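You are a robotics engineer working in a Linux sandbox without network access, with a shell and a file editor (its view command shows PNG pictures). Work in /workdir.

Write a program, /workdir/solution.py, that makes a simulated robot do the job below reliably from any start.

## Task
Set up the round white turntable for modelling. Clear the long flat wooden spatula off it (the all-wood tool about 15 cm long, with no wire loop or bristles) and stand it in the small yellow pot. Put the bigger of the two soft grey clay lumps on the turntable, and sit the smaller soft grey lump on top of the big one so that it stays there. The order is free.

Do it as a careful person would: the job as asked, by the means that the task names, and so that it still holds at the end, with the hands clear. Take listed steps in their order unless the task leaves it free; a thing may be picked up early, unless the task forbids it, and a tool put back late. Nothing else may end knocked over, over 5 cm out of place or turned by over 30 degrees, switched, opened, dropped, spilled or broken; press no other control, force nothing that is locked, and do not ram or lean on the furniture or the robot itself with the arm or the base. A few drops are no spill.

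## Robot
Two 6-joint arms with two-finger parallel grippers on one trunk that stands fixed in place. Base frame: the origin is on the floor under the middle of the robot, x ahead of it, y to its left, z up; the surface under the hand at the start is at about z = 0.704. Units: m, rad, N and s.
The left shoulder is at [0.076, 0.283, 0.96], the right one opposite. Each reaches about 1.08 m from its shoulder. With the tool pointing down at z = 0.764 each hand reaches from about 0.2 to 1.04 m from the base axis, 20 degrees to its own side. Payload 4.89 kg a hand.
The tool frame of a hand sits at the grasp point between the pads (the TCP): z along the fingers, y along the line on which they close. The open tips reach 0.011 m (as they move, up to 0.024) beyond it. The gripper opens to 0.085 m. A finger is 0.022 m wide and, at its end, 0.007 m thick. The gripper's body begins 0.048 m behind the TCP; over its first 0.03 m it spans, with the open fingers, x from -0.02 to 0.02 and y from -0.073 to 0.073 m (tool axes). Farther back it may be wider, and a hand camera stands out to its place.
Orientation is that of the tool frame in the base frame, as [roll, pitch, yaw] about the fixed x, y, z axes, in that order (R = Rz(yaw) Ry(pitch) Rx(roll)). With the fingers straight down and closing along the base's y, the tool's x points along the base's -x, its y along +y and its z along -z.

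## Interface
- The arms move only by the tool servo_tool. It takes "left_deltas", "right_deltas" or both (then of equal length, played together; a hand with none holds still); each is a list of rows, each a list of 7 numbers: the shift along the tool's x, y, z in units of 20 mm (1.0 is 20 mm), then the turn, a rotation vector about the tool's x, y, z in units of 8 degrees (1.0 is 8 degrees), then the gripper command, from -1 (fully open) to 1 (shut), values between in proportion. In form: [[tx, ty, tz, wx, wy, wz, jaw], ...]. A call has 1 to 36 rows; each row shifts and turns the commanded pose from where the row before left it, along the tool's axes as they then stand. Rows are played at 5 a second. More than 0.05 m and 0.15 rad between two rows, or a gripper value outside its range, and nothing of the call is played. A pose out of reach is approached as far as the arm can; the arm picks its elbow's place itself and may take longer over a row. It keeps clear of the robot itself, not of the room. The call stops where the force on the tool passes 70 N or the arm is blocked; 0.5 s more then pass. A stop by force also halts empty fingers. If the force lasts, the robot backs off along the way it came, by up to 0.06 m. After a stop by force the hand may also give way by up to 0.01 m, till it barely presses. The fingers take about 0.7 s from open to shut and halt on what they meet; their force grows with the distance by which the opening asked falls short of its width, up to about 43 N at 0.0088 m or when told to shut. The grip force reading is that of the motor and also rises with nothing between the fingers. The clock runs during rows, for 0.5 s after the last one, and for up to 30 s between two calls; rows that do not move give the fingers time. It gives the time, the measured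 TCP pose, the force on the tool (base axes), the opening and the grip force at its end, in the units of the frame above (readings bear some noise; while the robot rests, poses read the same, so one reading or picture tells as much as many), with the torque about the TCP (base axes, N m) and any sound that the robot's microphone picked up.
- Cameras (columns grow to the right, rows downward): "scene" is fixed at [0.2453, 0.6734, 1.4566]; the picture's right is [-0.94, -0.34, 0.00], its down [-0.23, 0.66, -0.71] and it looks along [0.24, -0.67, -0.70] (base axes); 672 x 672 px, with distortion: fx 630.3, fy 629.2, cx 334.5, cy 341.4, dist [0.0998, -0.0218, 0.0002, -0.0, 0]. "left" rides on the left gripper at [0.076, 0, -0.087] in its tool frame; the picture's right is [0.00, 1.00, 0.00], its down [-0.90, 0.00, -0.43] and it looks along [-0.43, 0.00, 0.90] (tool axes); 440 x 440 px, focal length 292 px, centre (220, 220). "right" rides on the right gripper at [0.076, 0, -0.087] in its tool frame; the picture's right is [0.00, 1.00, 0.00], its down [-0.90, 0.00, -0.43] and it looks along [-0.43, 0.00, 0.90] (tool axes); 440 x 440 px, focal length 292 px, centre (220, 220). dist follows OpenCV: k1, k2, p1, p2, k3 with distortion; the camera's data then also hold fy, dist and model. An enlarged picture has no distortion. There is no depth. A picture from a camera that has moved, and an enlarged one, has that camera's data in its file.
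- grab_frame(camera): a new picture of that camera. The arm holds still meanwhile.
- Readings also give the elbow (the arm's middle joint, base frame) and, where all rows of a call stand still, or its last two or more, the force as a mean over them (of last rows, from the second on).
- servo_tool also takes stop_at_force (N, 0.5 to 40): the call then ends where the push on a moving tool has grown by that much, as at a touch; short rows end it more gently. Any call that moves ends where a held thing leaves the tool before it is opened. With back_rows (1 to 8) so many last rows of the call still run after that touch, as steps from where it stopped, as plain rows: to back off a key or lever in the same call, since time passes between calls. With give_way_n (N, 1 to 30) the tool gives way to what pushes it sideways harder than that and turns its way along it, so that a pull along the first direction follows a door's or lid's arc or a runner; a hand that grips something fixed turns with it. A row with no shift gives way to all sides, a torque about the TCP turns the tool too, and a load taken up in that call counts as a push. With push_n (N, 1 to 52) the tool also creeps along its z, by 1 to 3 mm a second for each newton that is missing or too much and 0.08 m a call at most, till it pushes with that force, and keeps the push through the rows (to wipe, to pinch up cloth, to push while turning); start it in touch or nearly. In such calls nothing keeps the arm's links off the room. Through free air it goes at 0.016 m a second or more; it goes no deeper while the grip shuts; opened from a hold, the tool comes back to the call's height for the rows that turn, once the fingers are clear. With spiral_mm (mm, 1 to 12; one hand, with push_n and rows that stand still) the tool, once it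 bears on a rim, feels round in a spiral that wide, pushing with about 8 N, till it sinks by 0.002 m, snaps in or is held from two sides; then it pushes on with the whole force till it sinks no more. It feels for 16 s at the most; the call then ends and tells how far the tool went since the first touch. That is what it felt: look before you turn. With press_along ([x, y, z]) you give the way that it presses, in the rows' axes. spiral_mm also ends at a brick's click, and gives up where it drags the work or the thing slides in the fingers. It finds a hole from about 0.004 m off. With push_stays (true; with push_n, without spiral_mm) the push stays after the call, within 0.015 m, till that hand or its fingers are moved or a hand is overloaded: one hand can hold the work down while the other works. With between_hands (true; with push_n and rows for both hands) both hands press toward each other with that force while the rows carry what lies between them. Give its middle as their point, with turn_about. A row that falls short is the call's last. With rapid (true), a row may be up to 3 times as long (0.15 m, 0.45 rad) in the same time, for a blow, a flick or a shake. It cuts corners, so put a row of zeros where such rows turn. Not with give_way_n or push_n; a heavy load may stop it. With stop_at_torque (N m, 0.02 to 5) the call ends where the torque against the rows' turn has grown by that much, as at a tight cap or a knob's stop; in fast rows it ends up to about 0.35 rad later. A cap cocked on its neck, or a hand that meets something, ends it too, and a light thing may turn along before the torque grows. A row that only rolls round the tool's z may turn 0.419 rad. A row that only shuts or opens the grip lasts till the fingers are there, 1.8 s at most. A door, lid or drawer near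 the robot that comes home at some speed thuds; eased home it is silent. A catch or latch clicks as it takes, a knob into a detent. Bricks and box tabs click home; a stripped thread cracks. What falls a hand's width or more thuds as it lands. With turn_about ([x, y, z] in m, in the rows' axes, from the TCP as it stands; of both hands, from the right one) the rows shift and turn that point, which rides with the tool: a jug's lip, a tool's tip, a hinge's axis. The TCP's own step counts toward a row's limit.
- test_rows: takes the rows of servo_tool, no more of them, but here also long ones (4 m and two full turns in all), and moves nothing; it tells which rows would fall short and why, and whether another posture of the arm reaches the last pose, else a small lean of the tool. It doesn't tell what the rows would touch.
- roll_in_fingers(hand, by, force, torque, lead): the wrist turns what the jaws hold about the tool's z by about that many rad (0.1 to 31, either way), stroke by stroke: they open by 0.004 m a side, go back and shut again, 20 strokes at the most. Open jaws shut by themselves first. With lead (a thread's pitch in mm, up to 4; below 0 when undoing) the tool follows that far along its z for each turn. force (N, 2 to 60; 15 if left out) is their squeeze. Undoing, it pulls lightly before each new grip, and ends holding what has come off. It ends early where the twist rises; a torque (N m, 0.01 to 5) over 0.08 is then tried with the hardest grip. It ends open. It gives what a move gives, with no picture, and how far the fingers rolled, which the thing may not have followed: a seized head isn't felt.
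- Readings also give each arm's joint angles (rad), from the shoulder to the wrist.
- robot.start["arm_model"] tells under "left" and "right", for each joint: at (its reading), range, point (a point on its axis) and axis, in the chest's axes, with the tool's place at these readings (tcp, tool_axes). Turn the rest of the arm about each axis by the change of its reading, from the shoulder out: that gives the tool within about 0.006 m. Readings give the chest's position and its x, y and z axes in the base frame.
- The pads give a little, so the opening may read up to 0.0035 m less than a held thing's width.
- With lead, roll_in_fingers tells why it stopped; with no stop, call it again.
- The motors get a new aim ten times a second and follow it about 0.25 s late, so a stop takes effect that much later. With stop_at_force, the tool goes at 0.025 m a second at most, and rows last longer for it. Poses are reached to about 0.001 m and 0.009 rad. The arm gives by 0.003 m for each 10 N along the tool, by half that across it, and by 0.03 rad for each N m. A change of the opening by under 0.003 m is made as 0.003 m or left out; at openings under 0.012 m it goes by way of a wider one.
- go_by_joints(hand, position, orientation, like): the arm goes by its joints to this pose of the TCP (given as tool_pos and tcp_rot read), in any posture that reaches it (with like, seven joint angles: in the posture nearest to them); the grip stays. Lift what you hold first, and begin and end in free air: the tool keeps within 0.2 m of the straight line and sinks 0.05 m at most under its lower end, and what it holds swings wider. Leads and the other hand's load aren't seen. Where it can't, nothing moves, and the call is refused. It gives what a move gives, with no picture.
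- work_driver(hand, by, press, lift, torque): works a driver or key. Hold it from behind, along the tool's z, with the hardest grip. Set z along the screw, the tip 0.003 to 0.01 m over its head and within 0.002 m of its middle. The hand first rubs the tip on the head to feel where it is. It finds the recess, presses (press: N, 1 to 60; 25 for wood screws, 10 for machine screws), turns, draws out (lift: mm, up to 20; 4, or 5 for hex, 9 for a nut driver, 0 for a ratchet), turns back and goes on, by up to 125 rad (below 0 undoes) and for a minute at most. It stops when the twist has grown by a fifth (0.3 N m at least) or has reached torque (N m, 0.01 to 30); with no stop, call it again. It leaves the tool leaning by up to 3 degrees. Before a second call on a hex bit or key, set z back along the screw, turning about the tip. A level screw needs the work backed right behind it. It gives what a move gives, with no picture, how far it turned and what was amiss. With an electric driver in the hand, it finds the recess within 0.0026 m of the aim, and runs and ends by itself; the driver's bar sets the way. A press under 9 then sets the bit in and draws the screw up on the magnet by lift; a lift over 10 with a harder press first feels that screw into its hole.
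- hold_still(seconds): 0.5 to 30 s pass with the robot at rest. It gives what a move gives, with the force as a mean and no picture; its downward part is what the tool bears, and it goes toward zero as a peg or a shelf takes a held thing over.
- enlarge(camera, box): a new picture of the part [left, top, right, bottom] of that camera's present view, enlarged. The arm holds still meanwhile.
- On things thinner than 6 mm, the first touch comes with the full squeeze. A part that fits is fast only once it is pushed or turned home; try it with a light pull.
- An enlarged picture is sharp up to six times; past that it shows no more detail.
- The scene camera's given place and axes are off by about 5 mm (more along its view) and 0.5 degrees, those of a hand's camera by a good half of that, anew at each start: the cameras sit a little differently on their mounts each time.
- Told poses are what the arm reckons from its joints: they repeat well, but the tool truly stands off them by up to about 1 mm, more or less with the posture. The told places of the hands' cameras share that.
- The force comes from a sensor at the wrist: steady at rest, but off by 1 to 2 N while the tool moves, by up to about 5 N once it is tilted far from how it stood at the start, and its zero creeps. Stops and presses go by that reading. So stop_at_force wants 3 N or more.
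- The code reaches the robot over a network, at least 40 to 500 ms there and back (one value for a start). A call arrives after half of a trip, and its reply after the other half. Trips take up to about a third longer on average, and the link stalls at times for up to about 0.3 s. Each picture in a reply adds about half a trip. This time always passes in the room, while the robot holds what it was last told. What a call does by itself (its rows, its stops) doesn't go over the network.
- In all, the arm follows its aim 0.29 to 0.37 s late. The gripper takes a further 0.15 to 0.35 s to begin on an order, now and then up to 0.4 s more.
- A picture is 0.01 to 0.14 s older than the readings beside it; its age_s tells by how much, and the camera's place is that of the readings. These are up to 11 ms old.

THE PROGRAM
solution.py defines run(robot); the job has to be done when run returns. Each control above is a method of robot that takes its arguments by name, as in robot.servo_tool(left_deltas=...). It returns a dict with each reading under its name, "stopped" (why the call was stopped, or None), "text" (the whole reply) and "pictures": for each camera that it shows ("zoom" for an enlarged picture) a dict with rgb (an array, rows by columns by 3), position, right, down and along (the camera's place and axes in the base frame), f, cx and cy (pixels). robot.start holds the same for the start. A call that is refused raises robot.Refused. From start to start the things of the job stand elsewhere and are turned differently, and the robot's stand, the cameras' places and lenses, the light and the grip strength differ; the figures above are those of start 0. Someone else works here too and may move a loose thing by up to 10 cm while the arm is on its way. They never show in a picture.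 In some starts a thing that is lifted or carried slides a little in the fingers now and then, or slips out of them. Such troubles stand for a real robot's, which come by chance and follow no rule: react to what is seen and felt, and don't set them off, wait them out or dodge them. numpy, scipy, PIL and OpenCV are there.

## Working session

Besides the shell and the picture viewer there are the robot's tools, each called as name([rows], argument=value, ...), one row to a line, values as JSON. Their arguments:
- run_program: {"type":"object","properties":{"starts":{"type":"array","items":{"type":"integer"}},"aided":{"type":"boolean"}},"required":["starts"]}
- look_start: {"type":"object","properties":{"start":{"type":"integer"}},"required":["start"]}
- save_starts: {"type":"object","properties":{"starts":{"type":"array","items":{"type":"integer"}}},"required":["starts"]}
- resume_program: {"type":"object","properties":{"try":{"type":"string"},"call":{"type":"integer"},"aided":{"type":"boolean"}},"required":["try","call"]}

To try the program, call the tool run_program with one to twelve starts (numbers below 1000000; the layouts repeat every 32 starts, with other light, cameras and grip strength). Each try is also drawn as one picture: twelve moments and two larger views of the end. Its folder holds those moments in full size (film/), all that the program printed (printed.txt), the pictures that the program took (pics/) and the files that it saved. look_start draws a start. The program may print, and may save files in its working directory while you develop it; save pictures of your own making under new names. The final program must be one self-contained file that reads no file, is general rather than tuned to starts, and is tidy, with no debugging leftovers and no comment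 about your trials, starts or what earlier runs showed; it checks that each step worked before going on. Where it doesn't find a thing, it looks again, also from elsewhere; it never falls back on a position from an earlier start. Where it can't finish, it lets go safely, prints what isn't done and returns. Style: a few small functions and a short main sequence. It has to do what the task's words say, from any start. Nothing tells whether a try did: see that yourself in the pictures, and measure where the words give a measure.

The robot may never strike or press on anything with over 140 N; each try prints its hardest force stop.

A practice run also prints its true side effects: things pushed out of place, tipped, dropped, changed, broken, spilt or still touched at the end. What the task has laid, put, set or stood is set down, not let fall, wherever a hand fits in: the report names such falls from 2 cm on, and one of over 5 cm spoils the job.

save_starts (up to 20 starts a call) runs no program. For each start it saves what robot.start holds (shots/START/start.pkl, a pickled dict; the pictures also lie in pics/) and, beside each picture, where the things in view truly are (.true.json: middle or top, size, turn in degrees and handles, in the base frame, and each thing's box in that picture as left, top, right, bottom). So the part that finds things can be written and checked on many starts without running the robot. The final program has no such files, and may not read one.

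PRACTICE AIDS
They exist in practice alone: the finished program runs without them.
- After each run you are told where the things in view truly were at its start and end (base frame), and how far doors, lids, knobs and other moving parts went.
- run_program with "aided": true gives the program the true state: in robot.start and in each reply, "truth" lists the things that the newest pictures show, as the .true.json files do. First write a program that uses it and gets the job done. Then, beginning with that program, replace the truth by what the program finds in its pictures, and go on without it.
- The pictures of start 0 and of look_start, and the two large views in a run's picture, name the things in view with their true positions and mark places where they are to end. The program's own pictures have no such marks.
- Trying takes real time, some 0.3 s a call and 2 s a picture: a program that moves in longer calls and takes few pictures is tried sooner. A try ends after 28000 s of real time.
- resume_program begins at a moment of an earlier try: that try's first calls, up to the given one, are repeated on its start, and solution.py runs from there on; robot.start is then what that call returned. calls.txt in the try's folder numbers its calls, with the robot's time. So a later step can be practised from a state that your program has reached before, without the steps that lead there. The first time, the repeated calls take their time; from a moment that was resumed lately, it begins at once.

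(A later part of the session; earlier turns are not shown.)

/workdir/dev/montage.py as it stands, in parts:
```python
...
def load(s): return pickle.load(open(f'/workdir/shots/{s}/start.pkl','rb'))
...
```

View /workdir/dev/m0.png

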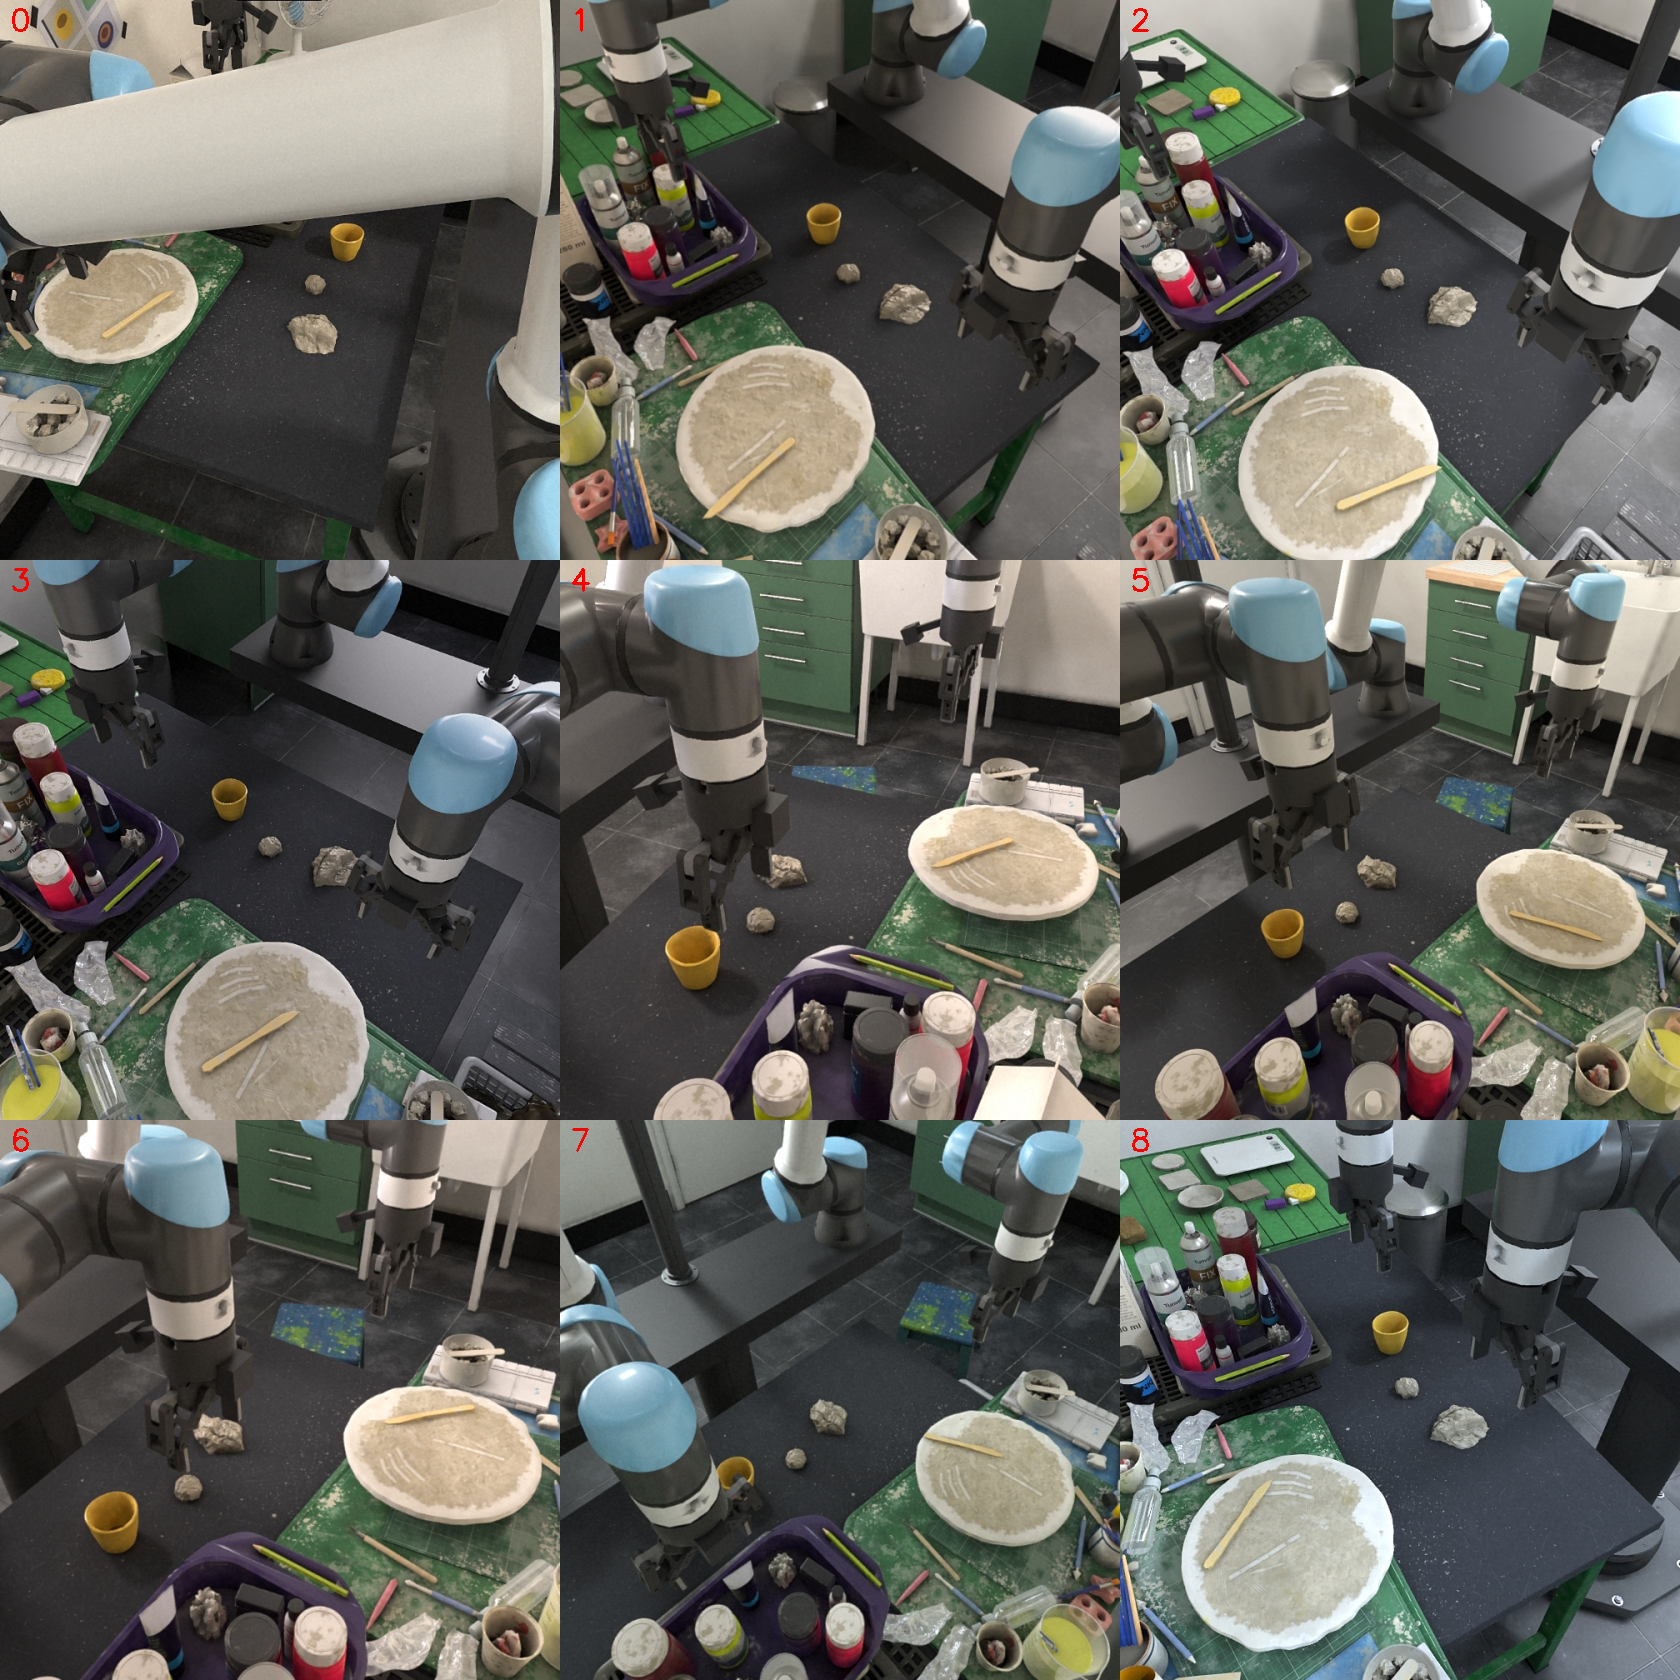

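View /workdir/dev/m1.png

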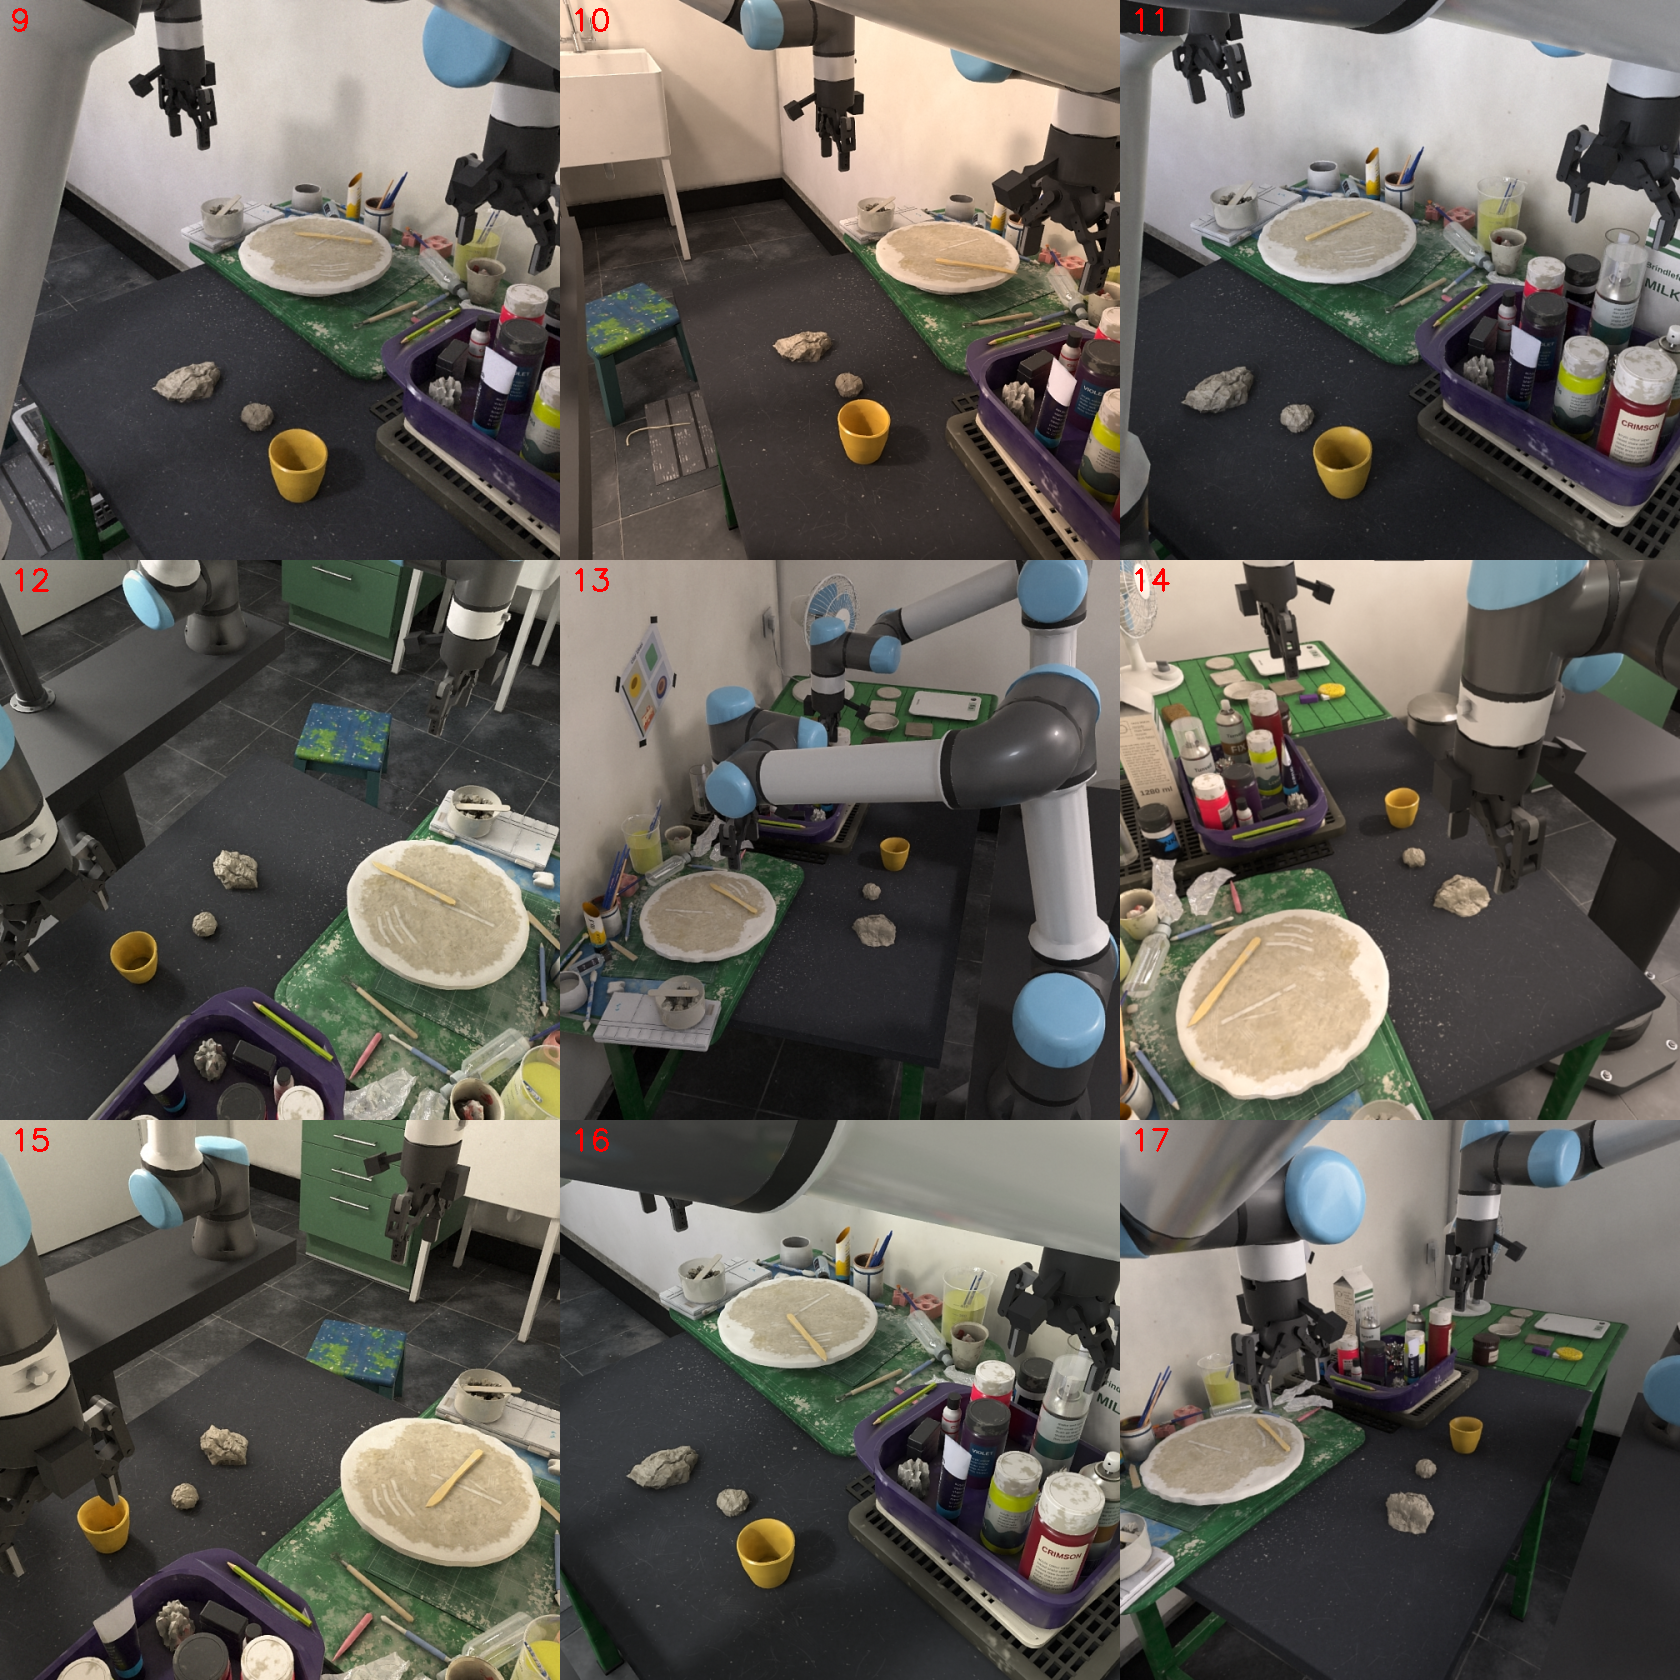

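```bash
cd /workdir; cat > dev/base.py <<'E'
import numpy as np, cv2, pickle
from scipy.spatial.transform import Rotation as Rot

def down(yaw=0.0, lean=0.0):
    return Rot.from_euler('z', yaw).as_matrix() @ np.diag([-1.0, 1, -1]) @ Rot.from_euler('y', lean).as_matrix()

class Arm:
    def __init__(s, robot, side):
        s.robot, s.side, s.last = robot, side, robot.start
        s.gap = s.last[side+'_opening']
    @property
    def p(s): return np.array(s.last[s.side+'_tool_pos'], float)
    @property
    def R(s): return Rot.from_euler('xyz', s.last[s.side+'_tcp_rot']).as_matrix()
    def rows(s, way, step=0.035, turn=0.13):
        p, R = s.p, s.R; out=[]
        jaw = float(np.clip(1-2*s.gap/0.085, -1, 1))
        for q, Q in way:
            q=np.array(q,float)
            w = Rot.from_matrix(R.T@Q).as_rotvec()
            n = max(1, int(np.ceil(max(np.linalg.norm(q-p)/step, np.linalg.norm(w)/turn))))
            d = (q-p)/n
            for i in range(n):
                out.append([*(R.T@d/0.02), *(w/n/np.radians(8)), jaw])
                R = R@Rot.from_rotvec(w/n).as_matrix()
            p = q
        return [[float(v) for v in r] for r in out]
    def play(s, rows, **kw):
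        for i in range(0, len(rows), 36):
            s.last = s.robot.servo_tool(**{s.side+'_deltas': rows[i:i+36]}, **kw)
            if s.last['stopped']: break
        return s.last
    def move(s, p, R=None, step=0.035, **kw):
        R = s.R if R is None else R
        r = s.play(s.rows([(p,R)], step), **kw)
        print('move', s.side, np.round(p,4), 'err', np.round((s.p-p)*1000,1), round(np.degrees(Rot.from_matrix(s.R.T@R).magnitude()),2), 'F', r[s.side+'_ft_force'], r['stopped'], 't', r['clock'])
        return r
    def grip(s, gap, n=1):
        s.gap = gap
        r = s.play([[0,0,0,0,0,0,float(np.clip(1-2*gap/0.085,-1,1))]]*n)
        print('grip', round(gap,4), 'open', r[s.side+'_opening'], 'f', r[s.side+'_gripper_force'], 'F', r[s.side+'_ft_force'], r['stopped'])
        return r
def truth(r):
    t=r.get('truth')
    if isinstance(t,dict): t=t.get('things',t)
    return t
E
cat dev/base.py > solution.py; cat >> solution.py <<'E'

def run(robot):
    L=Arm(robot,'left'); Rr=Arm(robot,'right')
    print(type(robot.start['truth']), str(robot.start['truth'])[:300])
    r=Rr.move([0.45,-0.55,1.1], down())
    print(r['text']); print(list(r.keys()), list(r['pictures'].keys()))
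    r=L.move([0.52,0.05,1.15], down())
    r=robot.grab_frame(camera='left'); print(r['text']); print(list(r.keys()))
    t=robot.test_rows(left_deltas=L.rows([([1.0,0.0,0.8],down())],step=0.2))
    print(t)
    t=robot.test_rows(left_deltas=L.rows([([0.7,0.0,0.8],down())],step=0.2))
    print(t)
    L.move([0.68,0.14,0.98], down()); robot.grab_frame(camera='left')
    r=robot.enlarge(camera='left', box=[110,110,330,330]); print(r['text']); print({k:v for k,v in r['pictures']['zoom'].items() if k!='rgb'}, r['pictures']['zoom']['rgb'].shape)
    L.move([0.45,0.04,0.85], down()); robot.grab_frame(camera='left')
    L.move([0.47,-0.07,0.82], down()); robot.grab_frame(camera='left')
    L.move([0.45,-0.19,0.86], down()); robot.grab_frame(camera='left')
    L.move([0.42,-0.08,0.86], down(-np.pi/2,-0.6)); robot.grab_frame(camera='left')
    L.move([0.42,0.15,0.82], down(-np.pi/2,-0.7)); robot.grab_frame(camera='left')
E
```

```text
(no output)
```

run_program(starts=[0], aided=true)

```text
start 0: the program ran to its end; ended at 27 s after 18 calls; force stops 0; side effects: none; picture: runs/004_start0/film.png
truly, at the start (base frame, m): wooden modelling spatula middle [0.673, 0.165, 0.783], turned 68.0 degrees; pinch pot top [0.395, -0.19, 0.709], turned -90.0 degrees; big clay lump middle [0.394, 0.047, 0.715]; middle of the turntable top [0.728, 0.147, 0.78], turned -90.0 degrees; small clay lump middle [0.425, -0.071, 0.714]; frosted can cap middle [0.744, -0.346, 0.901], turned -90.0 degrees; varnish spray button middle [0.744, -0.346, 0.902], slid to -0.0 (shut 0.0, open 0.003); neon pink paint cap middle [0.741, -0.246, 0.858], turned -90.0 degrees; dark purple paint cap middle [0.685, -0.28, 0.845], turned -90.0 degrees; glue cap middle [0.698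, -0.218, 0.825], turned -90.0 degrees; neon yellow paint cap middle [0.622, -0.367, 0.854], turned -90.0 degrees; flat wooden stick middle [0.701, 0.379, 0.788], turned 22.0 degrees; lime pencil middle [0.665, -0.16, 0.803], turned 0.0 degrees; dark purple paint bottle middle [0.685, -0.28, 0.794], turned -90.0 degrees; blue paint tube middle [0.59, -0.306, 0.813], turned -98.0 degrees; neon pink paint bottle middle [0.741, -0.246, 0.801], turned -90.0 degrees
truly, at the end (base frame, m): wooden modelling spatula middle [0.673, 0.165, 0.783], turned 68.0 degrees; pinch pot top [0.395, -0.19, 0.709], turned -90.0 degrees; big clay lump middle [0.394, 0.047, 0.715]; middle of the turntable top [0.728, 0.147, 0.78], turned -90.0 degrees; small clay lump middle [0.425, -0.071, 0.714]; crimson paint cap middle [0.59, -0.443, 0.894], turned -90.0 degrees; fixative spray button middle [0.662, -0.444, 0.902], slid to -0.0 (shut 0.0, open 0.003); turntable plate middle [0.728, 0.147, 0.772], turned to -0.0 degrees (shut 0.0, open 360.0); dry clay scrap middle [0.675, 0.355, 0.772], turned -115.0 degrees; dry clay scrap middle [0.66, 0.373, 0.773], turned -155.0 degrees; crimson paint bottle middle [0.59, -0.443, 0.821], turned -90.0 degrees; dry clay scrap middle [0.689, 0.352, 0.778], turned -14.0 degrees; dry clay scrap middle [0.66, 0.391, 0.777], turned 135.0 degrees; dry clay scrap middle [0.663, 0.386, 0.762], turned 163.0 degrees; brown jar lid middle [0.534, -0.643, 0.772], turned -90.0 degrees; neon yellow paint cap middle [0.622, -0.367, 0.854], turned -90.0 degrees
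truly, parts that move: varnish spray button slides from 0 (shut) to 3 (open) mm: -0 at the start, -0 to -0 on the way, -0 at the end; turntable plate turns from 0 (shut) to 360 (open) degrees: -0 at the start, -0 to -0 on the way, -0 at the end; fixative spray button slides from 0 (shut) to 3 (open) mm: -0 at the start, -0 to -0 on the way, -0 at the end
aw': -90.0, 'tilt': 0, 'foot_top_z': [0.739, 0.904]}, {'name': 'neon yellow paint cap', 'centre': [0.622, -0.367, 0.854], 'size': [0.049, 0.049, 0.024], 'yaw': -90.0, 'tilt': 0, 'foot_top_z': [0.842, 0.866]}, {'name': 'fixative spray', 'centre': [0.662, -0.444, 0.814], 'size': [0.053, 0.053, 0.15], 'yaw': -98.0, 'tilt': 0, 'foot_top_z': [0.739, 0.889]}, {'name': 'neon yellow paint bottle', 'centre': [0.622, -0.367, 0.8], 'size': [0.052, 0.052, 0.122], 'yaw': -90.0, 'tilt': 0, 'foot_top_z': [0.739, 0.861]}, {'name': 'frosted can cap', 'centre': [0.744, -0.346, 0.901], 'size': [0.052, 0.051, 0.056], 'yaw': -90.0, 'tilt': 0, 'foot_top_z': [0.873, 0.929]}, {'name': 'blue paint tube', 'centre': [0.59, -0.306, 0.813], 'size': [0.043, 0.03, 0.128], 'yaw': -98.0, 'tilt': 180, 'foot_top_z': [0.749, 0.877]}, {'name': 'varnish spray button', 'centre': [0.744, -0.346, 0.902], 'handles': [[0.744, -0.346, 0.911]], 'moves': 'slides', 'axis': [0.0, 0.0, -1.0], 'now': -0.0, 'shut_open': [0.0, 0.003]}, {'name': 'lime pencil', 'centre': [0.665, -0.16, 0.803], 'size': [0.13, 0.007, 0.007], 'yaw': 0.0, 'tilt': 0, 'foot_top_z': [0.799, 0.806]}, {'name': 'dark purple paint cap', 'centre': [0.685, -0.28, 0.845], 'size': [0.054, 0.054, 0.017], 'yaw': -90.0, 'tilt': 0, 'foot_top_z': [0.837, 0.854]}, {'name': 'crumpled foil core', 'centre': [0.696, -0.391, 0.778], 'size': [0.052, 0.056, 0.078], 'yaw': -90.0, 'tilt': 0, 'foot_top_z': [0.739, 0.817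]}, {'name': 'turntable plate', 'centre': [0.728, 0.147, 0.772], 'handles': [[0.589, 0.147, 0.773]], 'moves': 'turns', 'axis': [0.0, 0.0, 1.0], 'pivot': [0.728, 0.147, 0.764], 'now': -0.0, 'shut_open': [0.0, 360.0]}], 'pictures': {}}
move left [0.68 0.14 0.98] err [ 0.  -0.4 -0.9] 0.07 F [-0.1, -0.5, 0.2] None t 10.2
2.00 times; it has an f, cx and cy of its own
{'position': array([0.604 , 0.1394, 1.0661]), 'right': array([-1.e-04,  1.e+00,  3.e-04]), 'down': array([ 9.028e-01, -1.000e-04,  4.300e-01]), 'along': array([ 4.300e-01,  2.000e-04, -9.028e-01]), 'f': 584.9, 'cx': 220.0, 'cy': 220.0, 'age_s': 0.046} (440, 440, 3)
move left [0.45 0.04 0.85] err [ 0.6  0.5 -0.1] 0.12 F [0.5, -0.1, 0.1] None t 14.3
move left [ 0.47 -0.07  0.82] err [ 0.  -0.8 -0.2] 0.21 F [-0.2, 0.7, 0.1] None t 16.8
move left [ 0.45 -0.19  0.86] err [0.2 0.3 1.6] 0.36 F [0.3, 0.2, -0.3] None t 19.3
move left [ 0.42 -0.08  0.86] err [-0.1  0.1  0.2] 0.11 F [4.4, -2.5, 0.2] None t 23.5
move left [0.42 0.15 0.82] err [-1.2 -0.3 -0.4] 0.51 F [4.7, -2.6, 0.3] None t 26.6
```

```bash
cd /workdir; ls runs/004_start0 runs/004_start0/pics; cat runs/004_start0/calls.txt | cut -c1-200; cut -c1-900 runs/004_start0/printed.txt | head -40
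cat > dev/mont.py <<'E'
import sys, cv2, numpy as np, os
# usage: mont.py out cols size files...
out, cols, size = sys.argv[1], int(sys.argv[2]), int(sys.argv[3])
ims=[]
for f in sys.argv[4:]:
    im=cv2.imread(f); s=size/max(im.shape[:2]); im=cv2.resize(im,None,fx=s,fy=s,interpolation=cv2.INTER_AREA if s<1 else cv2.INTER_CUBIC)
    c=np.zeros((size,size,3),np.uint8); c[:min(size,im.shape[0]),:min(size,im.shape[1])]=im[:size,:size]
    parts=f.split('/'); lab=(parts[1] if len(parts)>2 else '')+' '+os.path.basename(f)[:-4]
    cv2.putText(c,lab,(4,14),0,0.45,(0,255,255),1); ims.append(c)
while len(ims)%cols: ims.append(np.zeros_like(ims[0]))
cv2.imwrite(out,np.vstack([np.hstack(ims[i:i+cols]) for i in range(0,len(ims),cols)]))
E
python3 dev/mont.py dev/v.png 3 440 $(ls runs/004_start0/pics/*.png | grep -v 000_)
```

```text
runs/004_start0:
calls.txt
film
film.png
pics
printed.txt
solution.py

runs/004_start0/pics:
000_left.json
000_left.png
000_right.json
000_right.png
000_scene.json
000_scene.png
004_left.json
004_left.png
008_left.json
008_left.png
009_zoom.json
009_zoom.png
012_left.json
012_left.png
015_left.json
015_left.png
017_left.json
017_left.png
020_left.json
020_left.png
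022_left.json
022_left.png
1 3.1 s servo_tool
2 6.2 s servo_tool
3 6.5 s grab_frame
4 7.1 s test_rows
5 7.5 s test_rows
6 10.2 s servo_tool
7 10.6 s grab_frame
8 11.2 s enlarge
9 14.3 s servo_tool
10 14.7 s grab_frame
11 16.8 s servo_tool
12 17.2 s grab_frame
13 19.3 s servo_tool
14 19.7 s grab_frame
15 23.5 s servo_tool
16 23.9 s grab_frame
17 26.6 s servo_tool
18 26.9 s grab_frame
<class 'list'> [{'name': 'wooden modelling spatula', 'centre': [0.673, 0.165, 0.783], 'size': [0.15, 0.014, 0.006], 'yaw': 68.0, 'tilt': 0, 'foot_top_z': [0.78, 0.786]}, {'name': 'pinch pot', 'top': [0.395, -0.19, 0.709], 'size': [0.032, 0.032], 'yaw': -90.0}, {'name': 'big clay lump', 'centre': [0.394, 0.047, 0.7
move right [ 0.45 -0.55  1.1 ] err [-0.7 -0.2 -0.5] 0.23 F [-0.3, 0.2, 0.2] None t 3.1
clock: 3.1
left_tool_pos: [0.6278, 0.3506, 1.0171]
left_tcp_rot: [3.141, 0.0, 3.141]
left_ft_force: [-0.3, -0.2, 0.0]
left_torque: [0.04, -0.06, -0.02]
left_opening: 0.0853
left_gripper_force: 0.1
left_joint angles: [-0.115, 0.195, 0.0, 1.681, 1.876, 1.571, -0.115]
left_elbow: [0.143, 0.4221, 1.3769]
right_tool_pos: [0.4493, -0.5502, 1.0995]
right_tcp_rot: [3.138, 0.0, 3.14]
right_ft_force: [-0.3, 0.2, 0.2]
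right_torque: [-0.02, -0.04, 0.0]
right_opening: 0.0853
right_gripper_force: 0.0
right_joint angles: [-0.656, -0.244, 0.0, 1.894, 1.649, 1.569, -0.656]
right_elbow: [-0.0169, -0.3521, 1.3721]
right joints allow a turn about the tool's z of: [3.665, -2.269]
chest position: [0.0001, -0.0001, 0.9599]
chest axes: [[1.0, -0.0001, 0.0], [0.0001, 1.0, 0.0], [0.0, 0.0, 1.0]]
['stopped', 'text', 'clock', 'left_tool_pos', 'left_tcp_rot', 'left_ft_force', 'left_torque', 'left_opening', 'left_gripper_force', 'left_joint angles', 'left_elbow', 'right_tool_pos', 'right_tcp_rot', 'right_ft_force', 'right_torque', 'right_opening', 'right_gripper_force', 'right_joint angles', 'right_elbow', "right joints allow a turn about the tool's z of", 'chest position', 'chest axes', 'truth', 'pictures'] []
move left [0.52 0.05 1.15] err [-0.5 -0.7  0.5] 0.15 F [0.3, 0.4, -0.3] None t 6.2
taken
['stopped', 'text', 'taken', 'truth', 'pictures']
{'stopped': None, 'text': 'left hand would fall short: row 3 (row 3: joint 3 at its end (1 is at the shoulder); short by 0.156 m and 0.0 rad; no clear posture reaches the last pose from here)', 'left hand would fall short': 'row 3 (row 3: joint 3 at its end (1 is at the shoulder); short by 0.156 m and 0.0 rad; no clear posture reaches the last pose from here)', 'truth': [{'name': 'wooden modelling spatula', 'centre': [0.673, 0.165, 0.783], 'size': [0.15, 0.014, 0.006], 'yaw': 68.0, 'tilt': 0, 'foot_top_z': [0.78, 0.786]}, {'name': 'pinch pot', 'top': [0.395, -0.19, 0.709], 'size': [0.032, 0.032], 'yaw': -90.0}, {'name': 'big clay lump', 'centre': [0.394, 0.047, 0.715], 'corners': [[0.44, 0.044, 0.712], [0.399, 0.089, 0.708], [0.348, 0.062, 0.712], [0.377, 0.017, 0.72]], 'top_z': 0.736}, {'name': 'middle of the turntable', 'top': [0.728, 0.147, 0.78], 'size': [0.19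, 0.19], 'yaw': -90.0}, 
{'stopped': None, 'text': 'every row is in reach', 'every row is in reach': '', 'truth': [{'name': 'wooden modelling spatula', 'centre': [0.673, 0.165, 0.783], 'size': [0.15, 0.014, 0.006], 'yaw': 68.0, 'tilt': 0, 'foot_top_z': [0.78, 0.786]}, {'name': 'pinch pot', 'top': [0.395, -0.19, 0.709], 'size': [0.032, 0.032], 'yaw': -90.0}, {'name': 'big clay lump', 'centre': [0.394, 0.047, 0.715], 'corners': [[0.44, 0.044, 0.712], [0.399, 0.089, 0.708], [0.348, 0.062, 0.712], [0.377, 0.017, 0.72]], 'top_z': 0.736}, {'name': 'middle of the turntable', 'top': [0.728, 0.147, 0.78], 'size': [0.19, 0.19], 'yaw': -90.0}, {'name': 'small clay lump', 'centre': [0.425, -0.071, 0.714], 'corners': [[0.44, -0.058, 0.712], [0.418, -0.05, 0.713], [0.41, -0.085, 0.705], [0.439, -0.088, 0.713]], 'top_z': 0.73}, {'name': 'crimson paint bottle', 'centre': [0.59, -0.443, 0.821], 'size': [0.06, 0.06, 0.165], 'yaw'
move left [0.68 0.14 0.98] err [ 0.  -0.4 -0.9] 0.07 F [-0.1, -0.5, 0.2] None t 10.2
2.00 times; it has an f, cx and cy of its own
{'position': array([0.604 , 0.1394, 1.0661]), 'right': array([-1.e-04,  1.e+00,  3.e-04]), 'down': array([ 9.028e-01, -1.000e-04,  4.300e-01]), 'along': array([ 4.300e-01,  2.000e-04, -9.028e-01]), 'f': 584.9, 'cx': 220.0, 'cy': 220.0, 'age_s': 0.046} (440, 440, 3)
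move left [0.45 0.04 0.85] err [ 0.6  0.5 -0.1] 0.12 F [0.5, -0.1, 0.1] None t 14.3
move left [ 0.47 -0.07  0.82] err [ 0.  -0.8 -0.2] 0.21 F [-0.2, 0.7, 0.1] None t 16.8
move left [ 0.45 -0.19  0.86] err [0.2 0.3 1.6] 0.36 F [0.3, 0.2, -0.3] None t 19.3
move left [ 0.42 -0.08  0.86] err [-0.1  0.1  0.2] 0.11 F [4.4, -2.5, 0.2] None t 23.5
move left [0.42 0.15 0.82] err [-1.2 -0.3 -0.4] 0.51 F [4.7, -2.6, 0.3] None t 26.6
```

View /workdir/dev/v.png

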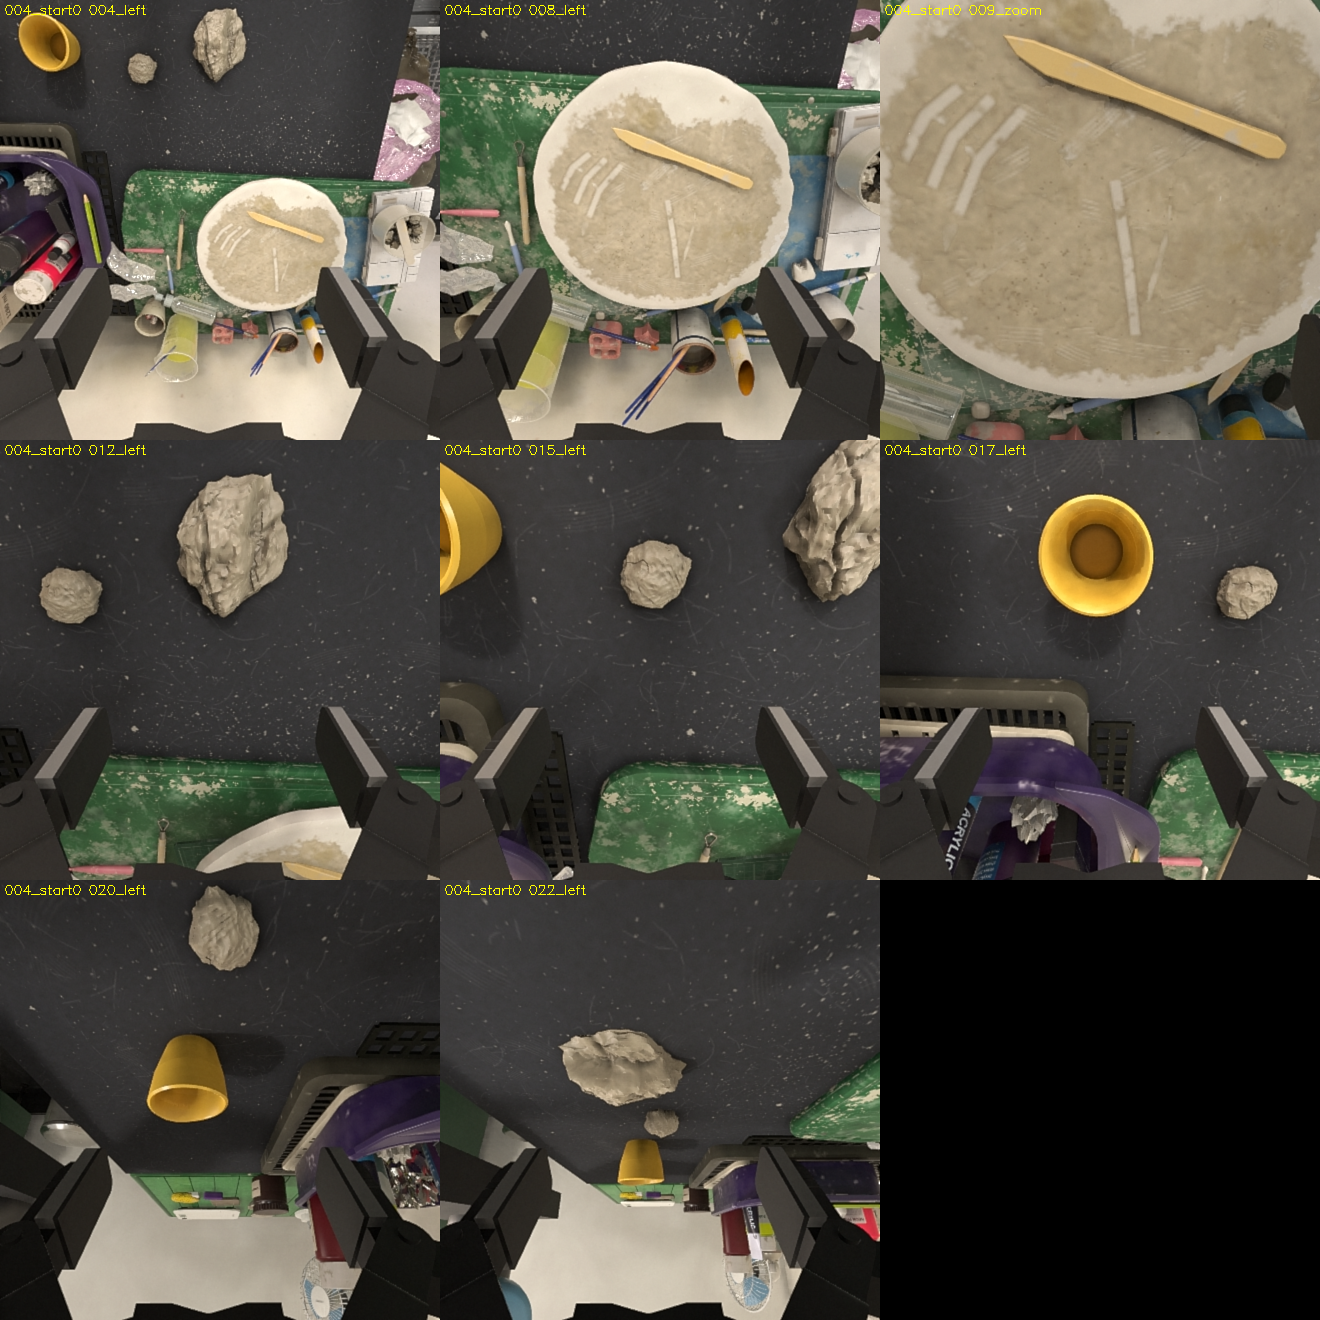

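```bash
cd /workdir; cat > dev/util.py <<'E'
import json, cv2, numpy as np
def pic(path):
    d=json.load(open(path+'.json')); d={k:(np.array(v) if isinstance(v,list) else v) for k,v in d.items()}
    d['rgb']=cv2.imread(path+'.png')[:,:,::-1].copy(); return d
def proj(c,P):
    q=np.asarray(P,float)-c['position']; z=q@c['along']
    return np.stack([c['cx']+c['f']*(q@c['right'])/z, c['cy']+c['f']*(q@c['down'])/z],-1)
def ray(c,uv):
    uv=np.asarray(uv,float)
    return c['along']+((uv[...,0:1]-c['cx'])*c['right']+(uv[...,1:2]-c['cy'])*c['down'])/c['f']
def onz(c,uv,z):
    r=ray(c,uv); return c['position']+r*((z-c['position'][2])/r[...,2:3])
E
cat > dev/pot.py <<'E'
from util import *
from scipy.optimize import least_squares
cs=[pic('/workdir/runs/004_start0/pics/'+n) for n in ('017_left','020_left','022_left','004_left')]
hs=[]
for c in cs:
    hsv=cv2.cvtColor(c['rgb'],cv2.COLOR_RGB2HSV)
    m=((hsv[...,0]>12)&(hsv[...,0]<30)&(hsv[...,1]>130)&(hsv[...,2]>60)).astype(np.uint8)
    n,l,st,_=cv2.connectedComponentsWithStats(m); u=proj(c,[0.395,-0.19,0.74]).astype(int)
    k=l[u[1],u[0]]
    pts=np.argwhere(l==k)[:,::-1]+0.5; hs.append(pts)
a=np.linspace(0,2*np.pi,48,endpoint=False); D=np.stack([np.cos(a),np.sin(a)])
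t=np.linspace(0,2*np.pi,90)
def res(x):
    out=[]
    P=np.vstack([np.c_[x[0]+r*np.cos(t),x[1]+r*np.sin(t),0*t+z] for r,z in ((x[2],x[3]),(x[4],0.704))])
    for c,h in zip(cs,hs): out.append((proj(c,P)@D).max(0)-(h@D).max(0)-0.3)
    return np.concatenate(out)
r=least_squares(res,[0.395,-0.19,0.03,0.76,0.02]); print(r.x, np.abs(r.fun).mean())
c=cs[0]
for uv in ([[160,116],[273,116]],[[165,116],[268,116]]): P=onz(c,uv,r.x[3]); print(P, np.linalg.norm(P[0]-P[1]))
P=onz(c,[[190,111],[243,111]],0.709); print(P,np.linalg.norm(P[0]-P[1]))
c=pic('/workdir/runs/004_start0/pics/012_left')
P=onz(c,[[177,100],[289,100]],0.716); print(P,np.linalg.norm(P[0]-P[1]))
P=onz(c,[[270,33],[222,177]],0.716); print(P,np.linalg.norm(P[0]-P[1]))
P=onz(c,[[40,155],[102,155]],0.716); print(P,np.linalg.norm(P[0]-P[1]))
c=pic('/workdir/runs/004_start0/pics/008_left')
P=onz(c,[[94,185],[354,185]],0.78); print(P,np.linalg.norm(P[0]-P[1]))
P=onz(c,[[172,129],[312,186]],0.785); print(P,P.mean(0),np.linalg.norm(P[0]-P[1]))
E
cd dev; python3 pot.py
```

```text
[ 0.39436472 -0.1928192   0.03496125  0.76508132  0.0248357 ] 1.374319417531756
[[ 0.39258921 -0.2260283   0.76508132]
 [ 0.39252446 -0.1590757   0.76508132]] 0.06695263209441747
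[[ 0.39258633 -0.22305874  0.76508132]
 [ 0.39252732 -0.16203117  0.76508132]] 0.0610276044378577
[[ 0.39443815 -0.21389149  0.709     ]
 [ 0.39440296 -0.17314705  0.709     ]] 0.040744458946868366
[[0.38655924 0.01028372 0.716     ]
 [0.38655185 0.08855201 0.716     ]] 0.07826829897155048
[[0.34679893 0.07234282 0.716     ]
 [0.44226305 0.04190385 0.716     ]] 0.10019944554169774
[[ 0.42506745 -0.09563433  0.716     ]
 [ 0.42506384 -0.04880087  0.716     ]] 0.046833463709837465
[[0.7005446  0.01047565 0.78      ]
 [0.70050929 0.27686563 0.78      ]] 0.26638997510625
[[0.64447    0.09507161 0.785     ]
 [0.69988588 0.23232054 0.785     ]] [0.67217794 0.16369607 0.785     ] 0.14801414822969117
```

```bash
cd /workdir; cat > dev/lump.py <<'E'
from util import *
c=pic('/workdir/runs/004_start0/pics/012_left')
g=c['rgb'].astype(np.float32).mean(2); m=(cv2.GaussianBlur(g,(0,0),0.8)>85).astype(np.uint8)
n,l,st,_=cv2.connectedComponentsWithStats(m)
for P in ([0.394,0.047,0.715],[0.425,-0.071,0.714]):
    u=proj(c,P).astype(int); k=l[u[1],u[0]]
    cn=max(cv2.findContours((l==k).astype(np.uint8),cv2.RETR_EXTERNAL,cv2.CHAIN_APPROX_NONE)[0],key=len)
    f=np.zeros_like(m); cv2.drawContours(f,[cn],-1,1,-1)
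    X=onz(c,np.argwhere(f)[:,::-1]+0.5,0.718)[:,:2]; ctr=X.mean(0); print(ctr)
    for a in range(0,180,10):
        y=np.array([np.cos(np.radians(a)),np.sin(np.radians(a))]); x=np.array([-y[1],y[0]])
        s=(X-ctr)[np.abs((X-ctr)@x)<0.013]@y; print(a, round(s.max()-s.min(),4), round((s.max()+s.min())/2,4), end=' | ')
    print()
E
cd dev; python3 lump.py; cd ..
cat dev/base.py > solution.py; cat >> solution.py <<'E'

def tr(robot, names=('clay lump','spatula','pinch pot')):
    r=robot.grab_frame(camera='right')
    for t in r['truth']:
        if any(n in t['name'] for n in names): print('   T',t)
def run(robot):
    L=Arm(robot,'left'); Rr=Arm(robot,'right')
    Rr.move([0.45,-0.3,1.05], down())
    Rr.move([0.42,-0.25,0.9], down(np.pi/2-0.2,-0.4))
    L.move([0.52,0.05,1.0], down())
    R=down(np.radians(-18))
    L.move([0.392,0.048,0.80], R); robot.grab_frame(camera='left')
    L.move([0.392,0.048,0.765], R); robot.grab_frame(camera='left')
    L.move([0.392,0.048,0.724], R, step=0.005, stop_at_force=5); robot.grab_frame(camera='left'); tr(robot)
    for g in (0.078,0.074,0.070,0.066,0.062,0.058):
        L.grip(g)
    robot.grab_frame(camera='left'); tr(robot)
    L.move([0.392,0.048,0.76], R, step=0.008); robot.grab_frame(camera='left'); tr(robot)
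    r=robot.hold_still(seconds=3); print(r['left_ft_force'], r['left_opening'], r['left_gripper_force']); tr(robot)
    L.move([0.392,0.048,0.85], R, step=0.015)
    L.move([0.76,0.147,0.85], R, step=0.02); robot.grab_frame(camera='left'); tr(robot)
    L.move([0.76,0.147,0.79], R, step=0.004, stop_at_force=4); robot.grab_frame(camera='left'); tr(robot)
    L.grip(0.085)
    L.move([0.76,0.147,0.9], R, step=0.015); robot.grab_frame(camera='left'); tr(robot)
    L.move([0.425,-0.071,0.9], R); L.grip(0.07)
    L.move([0.425,-0.071,0.77], R); robot.grab_frame(camera='left')
    L.move([0.425,-0.071,0.725], R, step=0.005, stop_at_force=5)
    for g in (0.05,0.046,0.042,0.038,0.034,0.03):
        L.grip(g)
    robot.grab_frame(camera='left'); tr(robot)
    L.move([0.425,-0.071,0.88], R, step=0.015); robot.grab_frame(camera='left'); tr(robot)
    L.move([0.76,0.147,0.88], R, step=0.02); robot.grab_frame(camera='left')
    L.move([0.76,0.147,0.81], R, step=0.004, stop_at_force=4); robot.grab_frame(camera='left'); tr(robot)
    L.grip(0.06)
    L.move([0.76,0.147,0.92], R, step=0.015); robot.grab_frame(camera='left'); tr(robot)
    robot.hold_still(seconds=5); tr(robot)
E
```

```text
[0.38720823 0.04990908]
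0 0.0934 0.0073 | 10 0.0902 0.0059 | 20 0.0834 0.0027 | 30 0.0787 0.0004 | 40 0.0771 0.0009 | 50 0.0769 0.0019 | 60 0.0779 0.0019 | 70 0.0784 0.0009 | 80 0.0785 0.0002 | 90 0.0774 -0.0004 | 100 0.0789 -0.002 | 110 0.0808 -0.002 | 120 0.0822 -0.0013 | 130 0.0838 -0.0008 | 140 0.0928 -0.0014 | 150 0.0964 -0.0024 | 160 0.0986 -0.0041 | 170 0.0962 -0.0064 | 
[ 0.42514229 -0.07233241]
0 0.0406 0.0006 | 10 0.0416 0.0005 | 20 0.0412 0.0004 | 30 0.0399 0.0001 | 40 0.041 -0.0001 | 50 0.0421 -0.0001 | 60 0.042 -0.0001 | 70 0.0428 0.0002 | 80 0.0457 0.0006 | 90 0.0478 0.001 | 100 0.0496 0.0011 | 110 0.0501 0.0013 | 120 0.0506 0.0006 | 130 0.0497 -0.0001 | 140 0.0476 -0.0008 | 150 0.0461 -0.0009 | 160 0.0441 -0.0008 | 170 0.0417 -0.0011 | 
```

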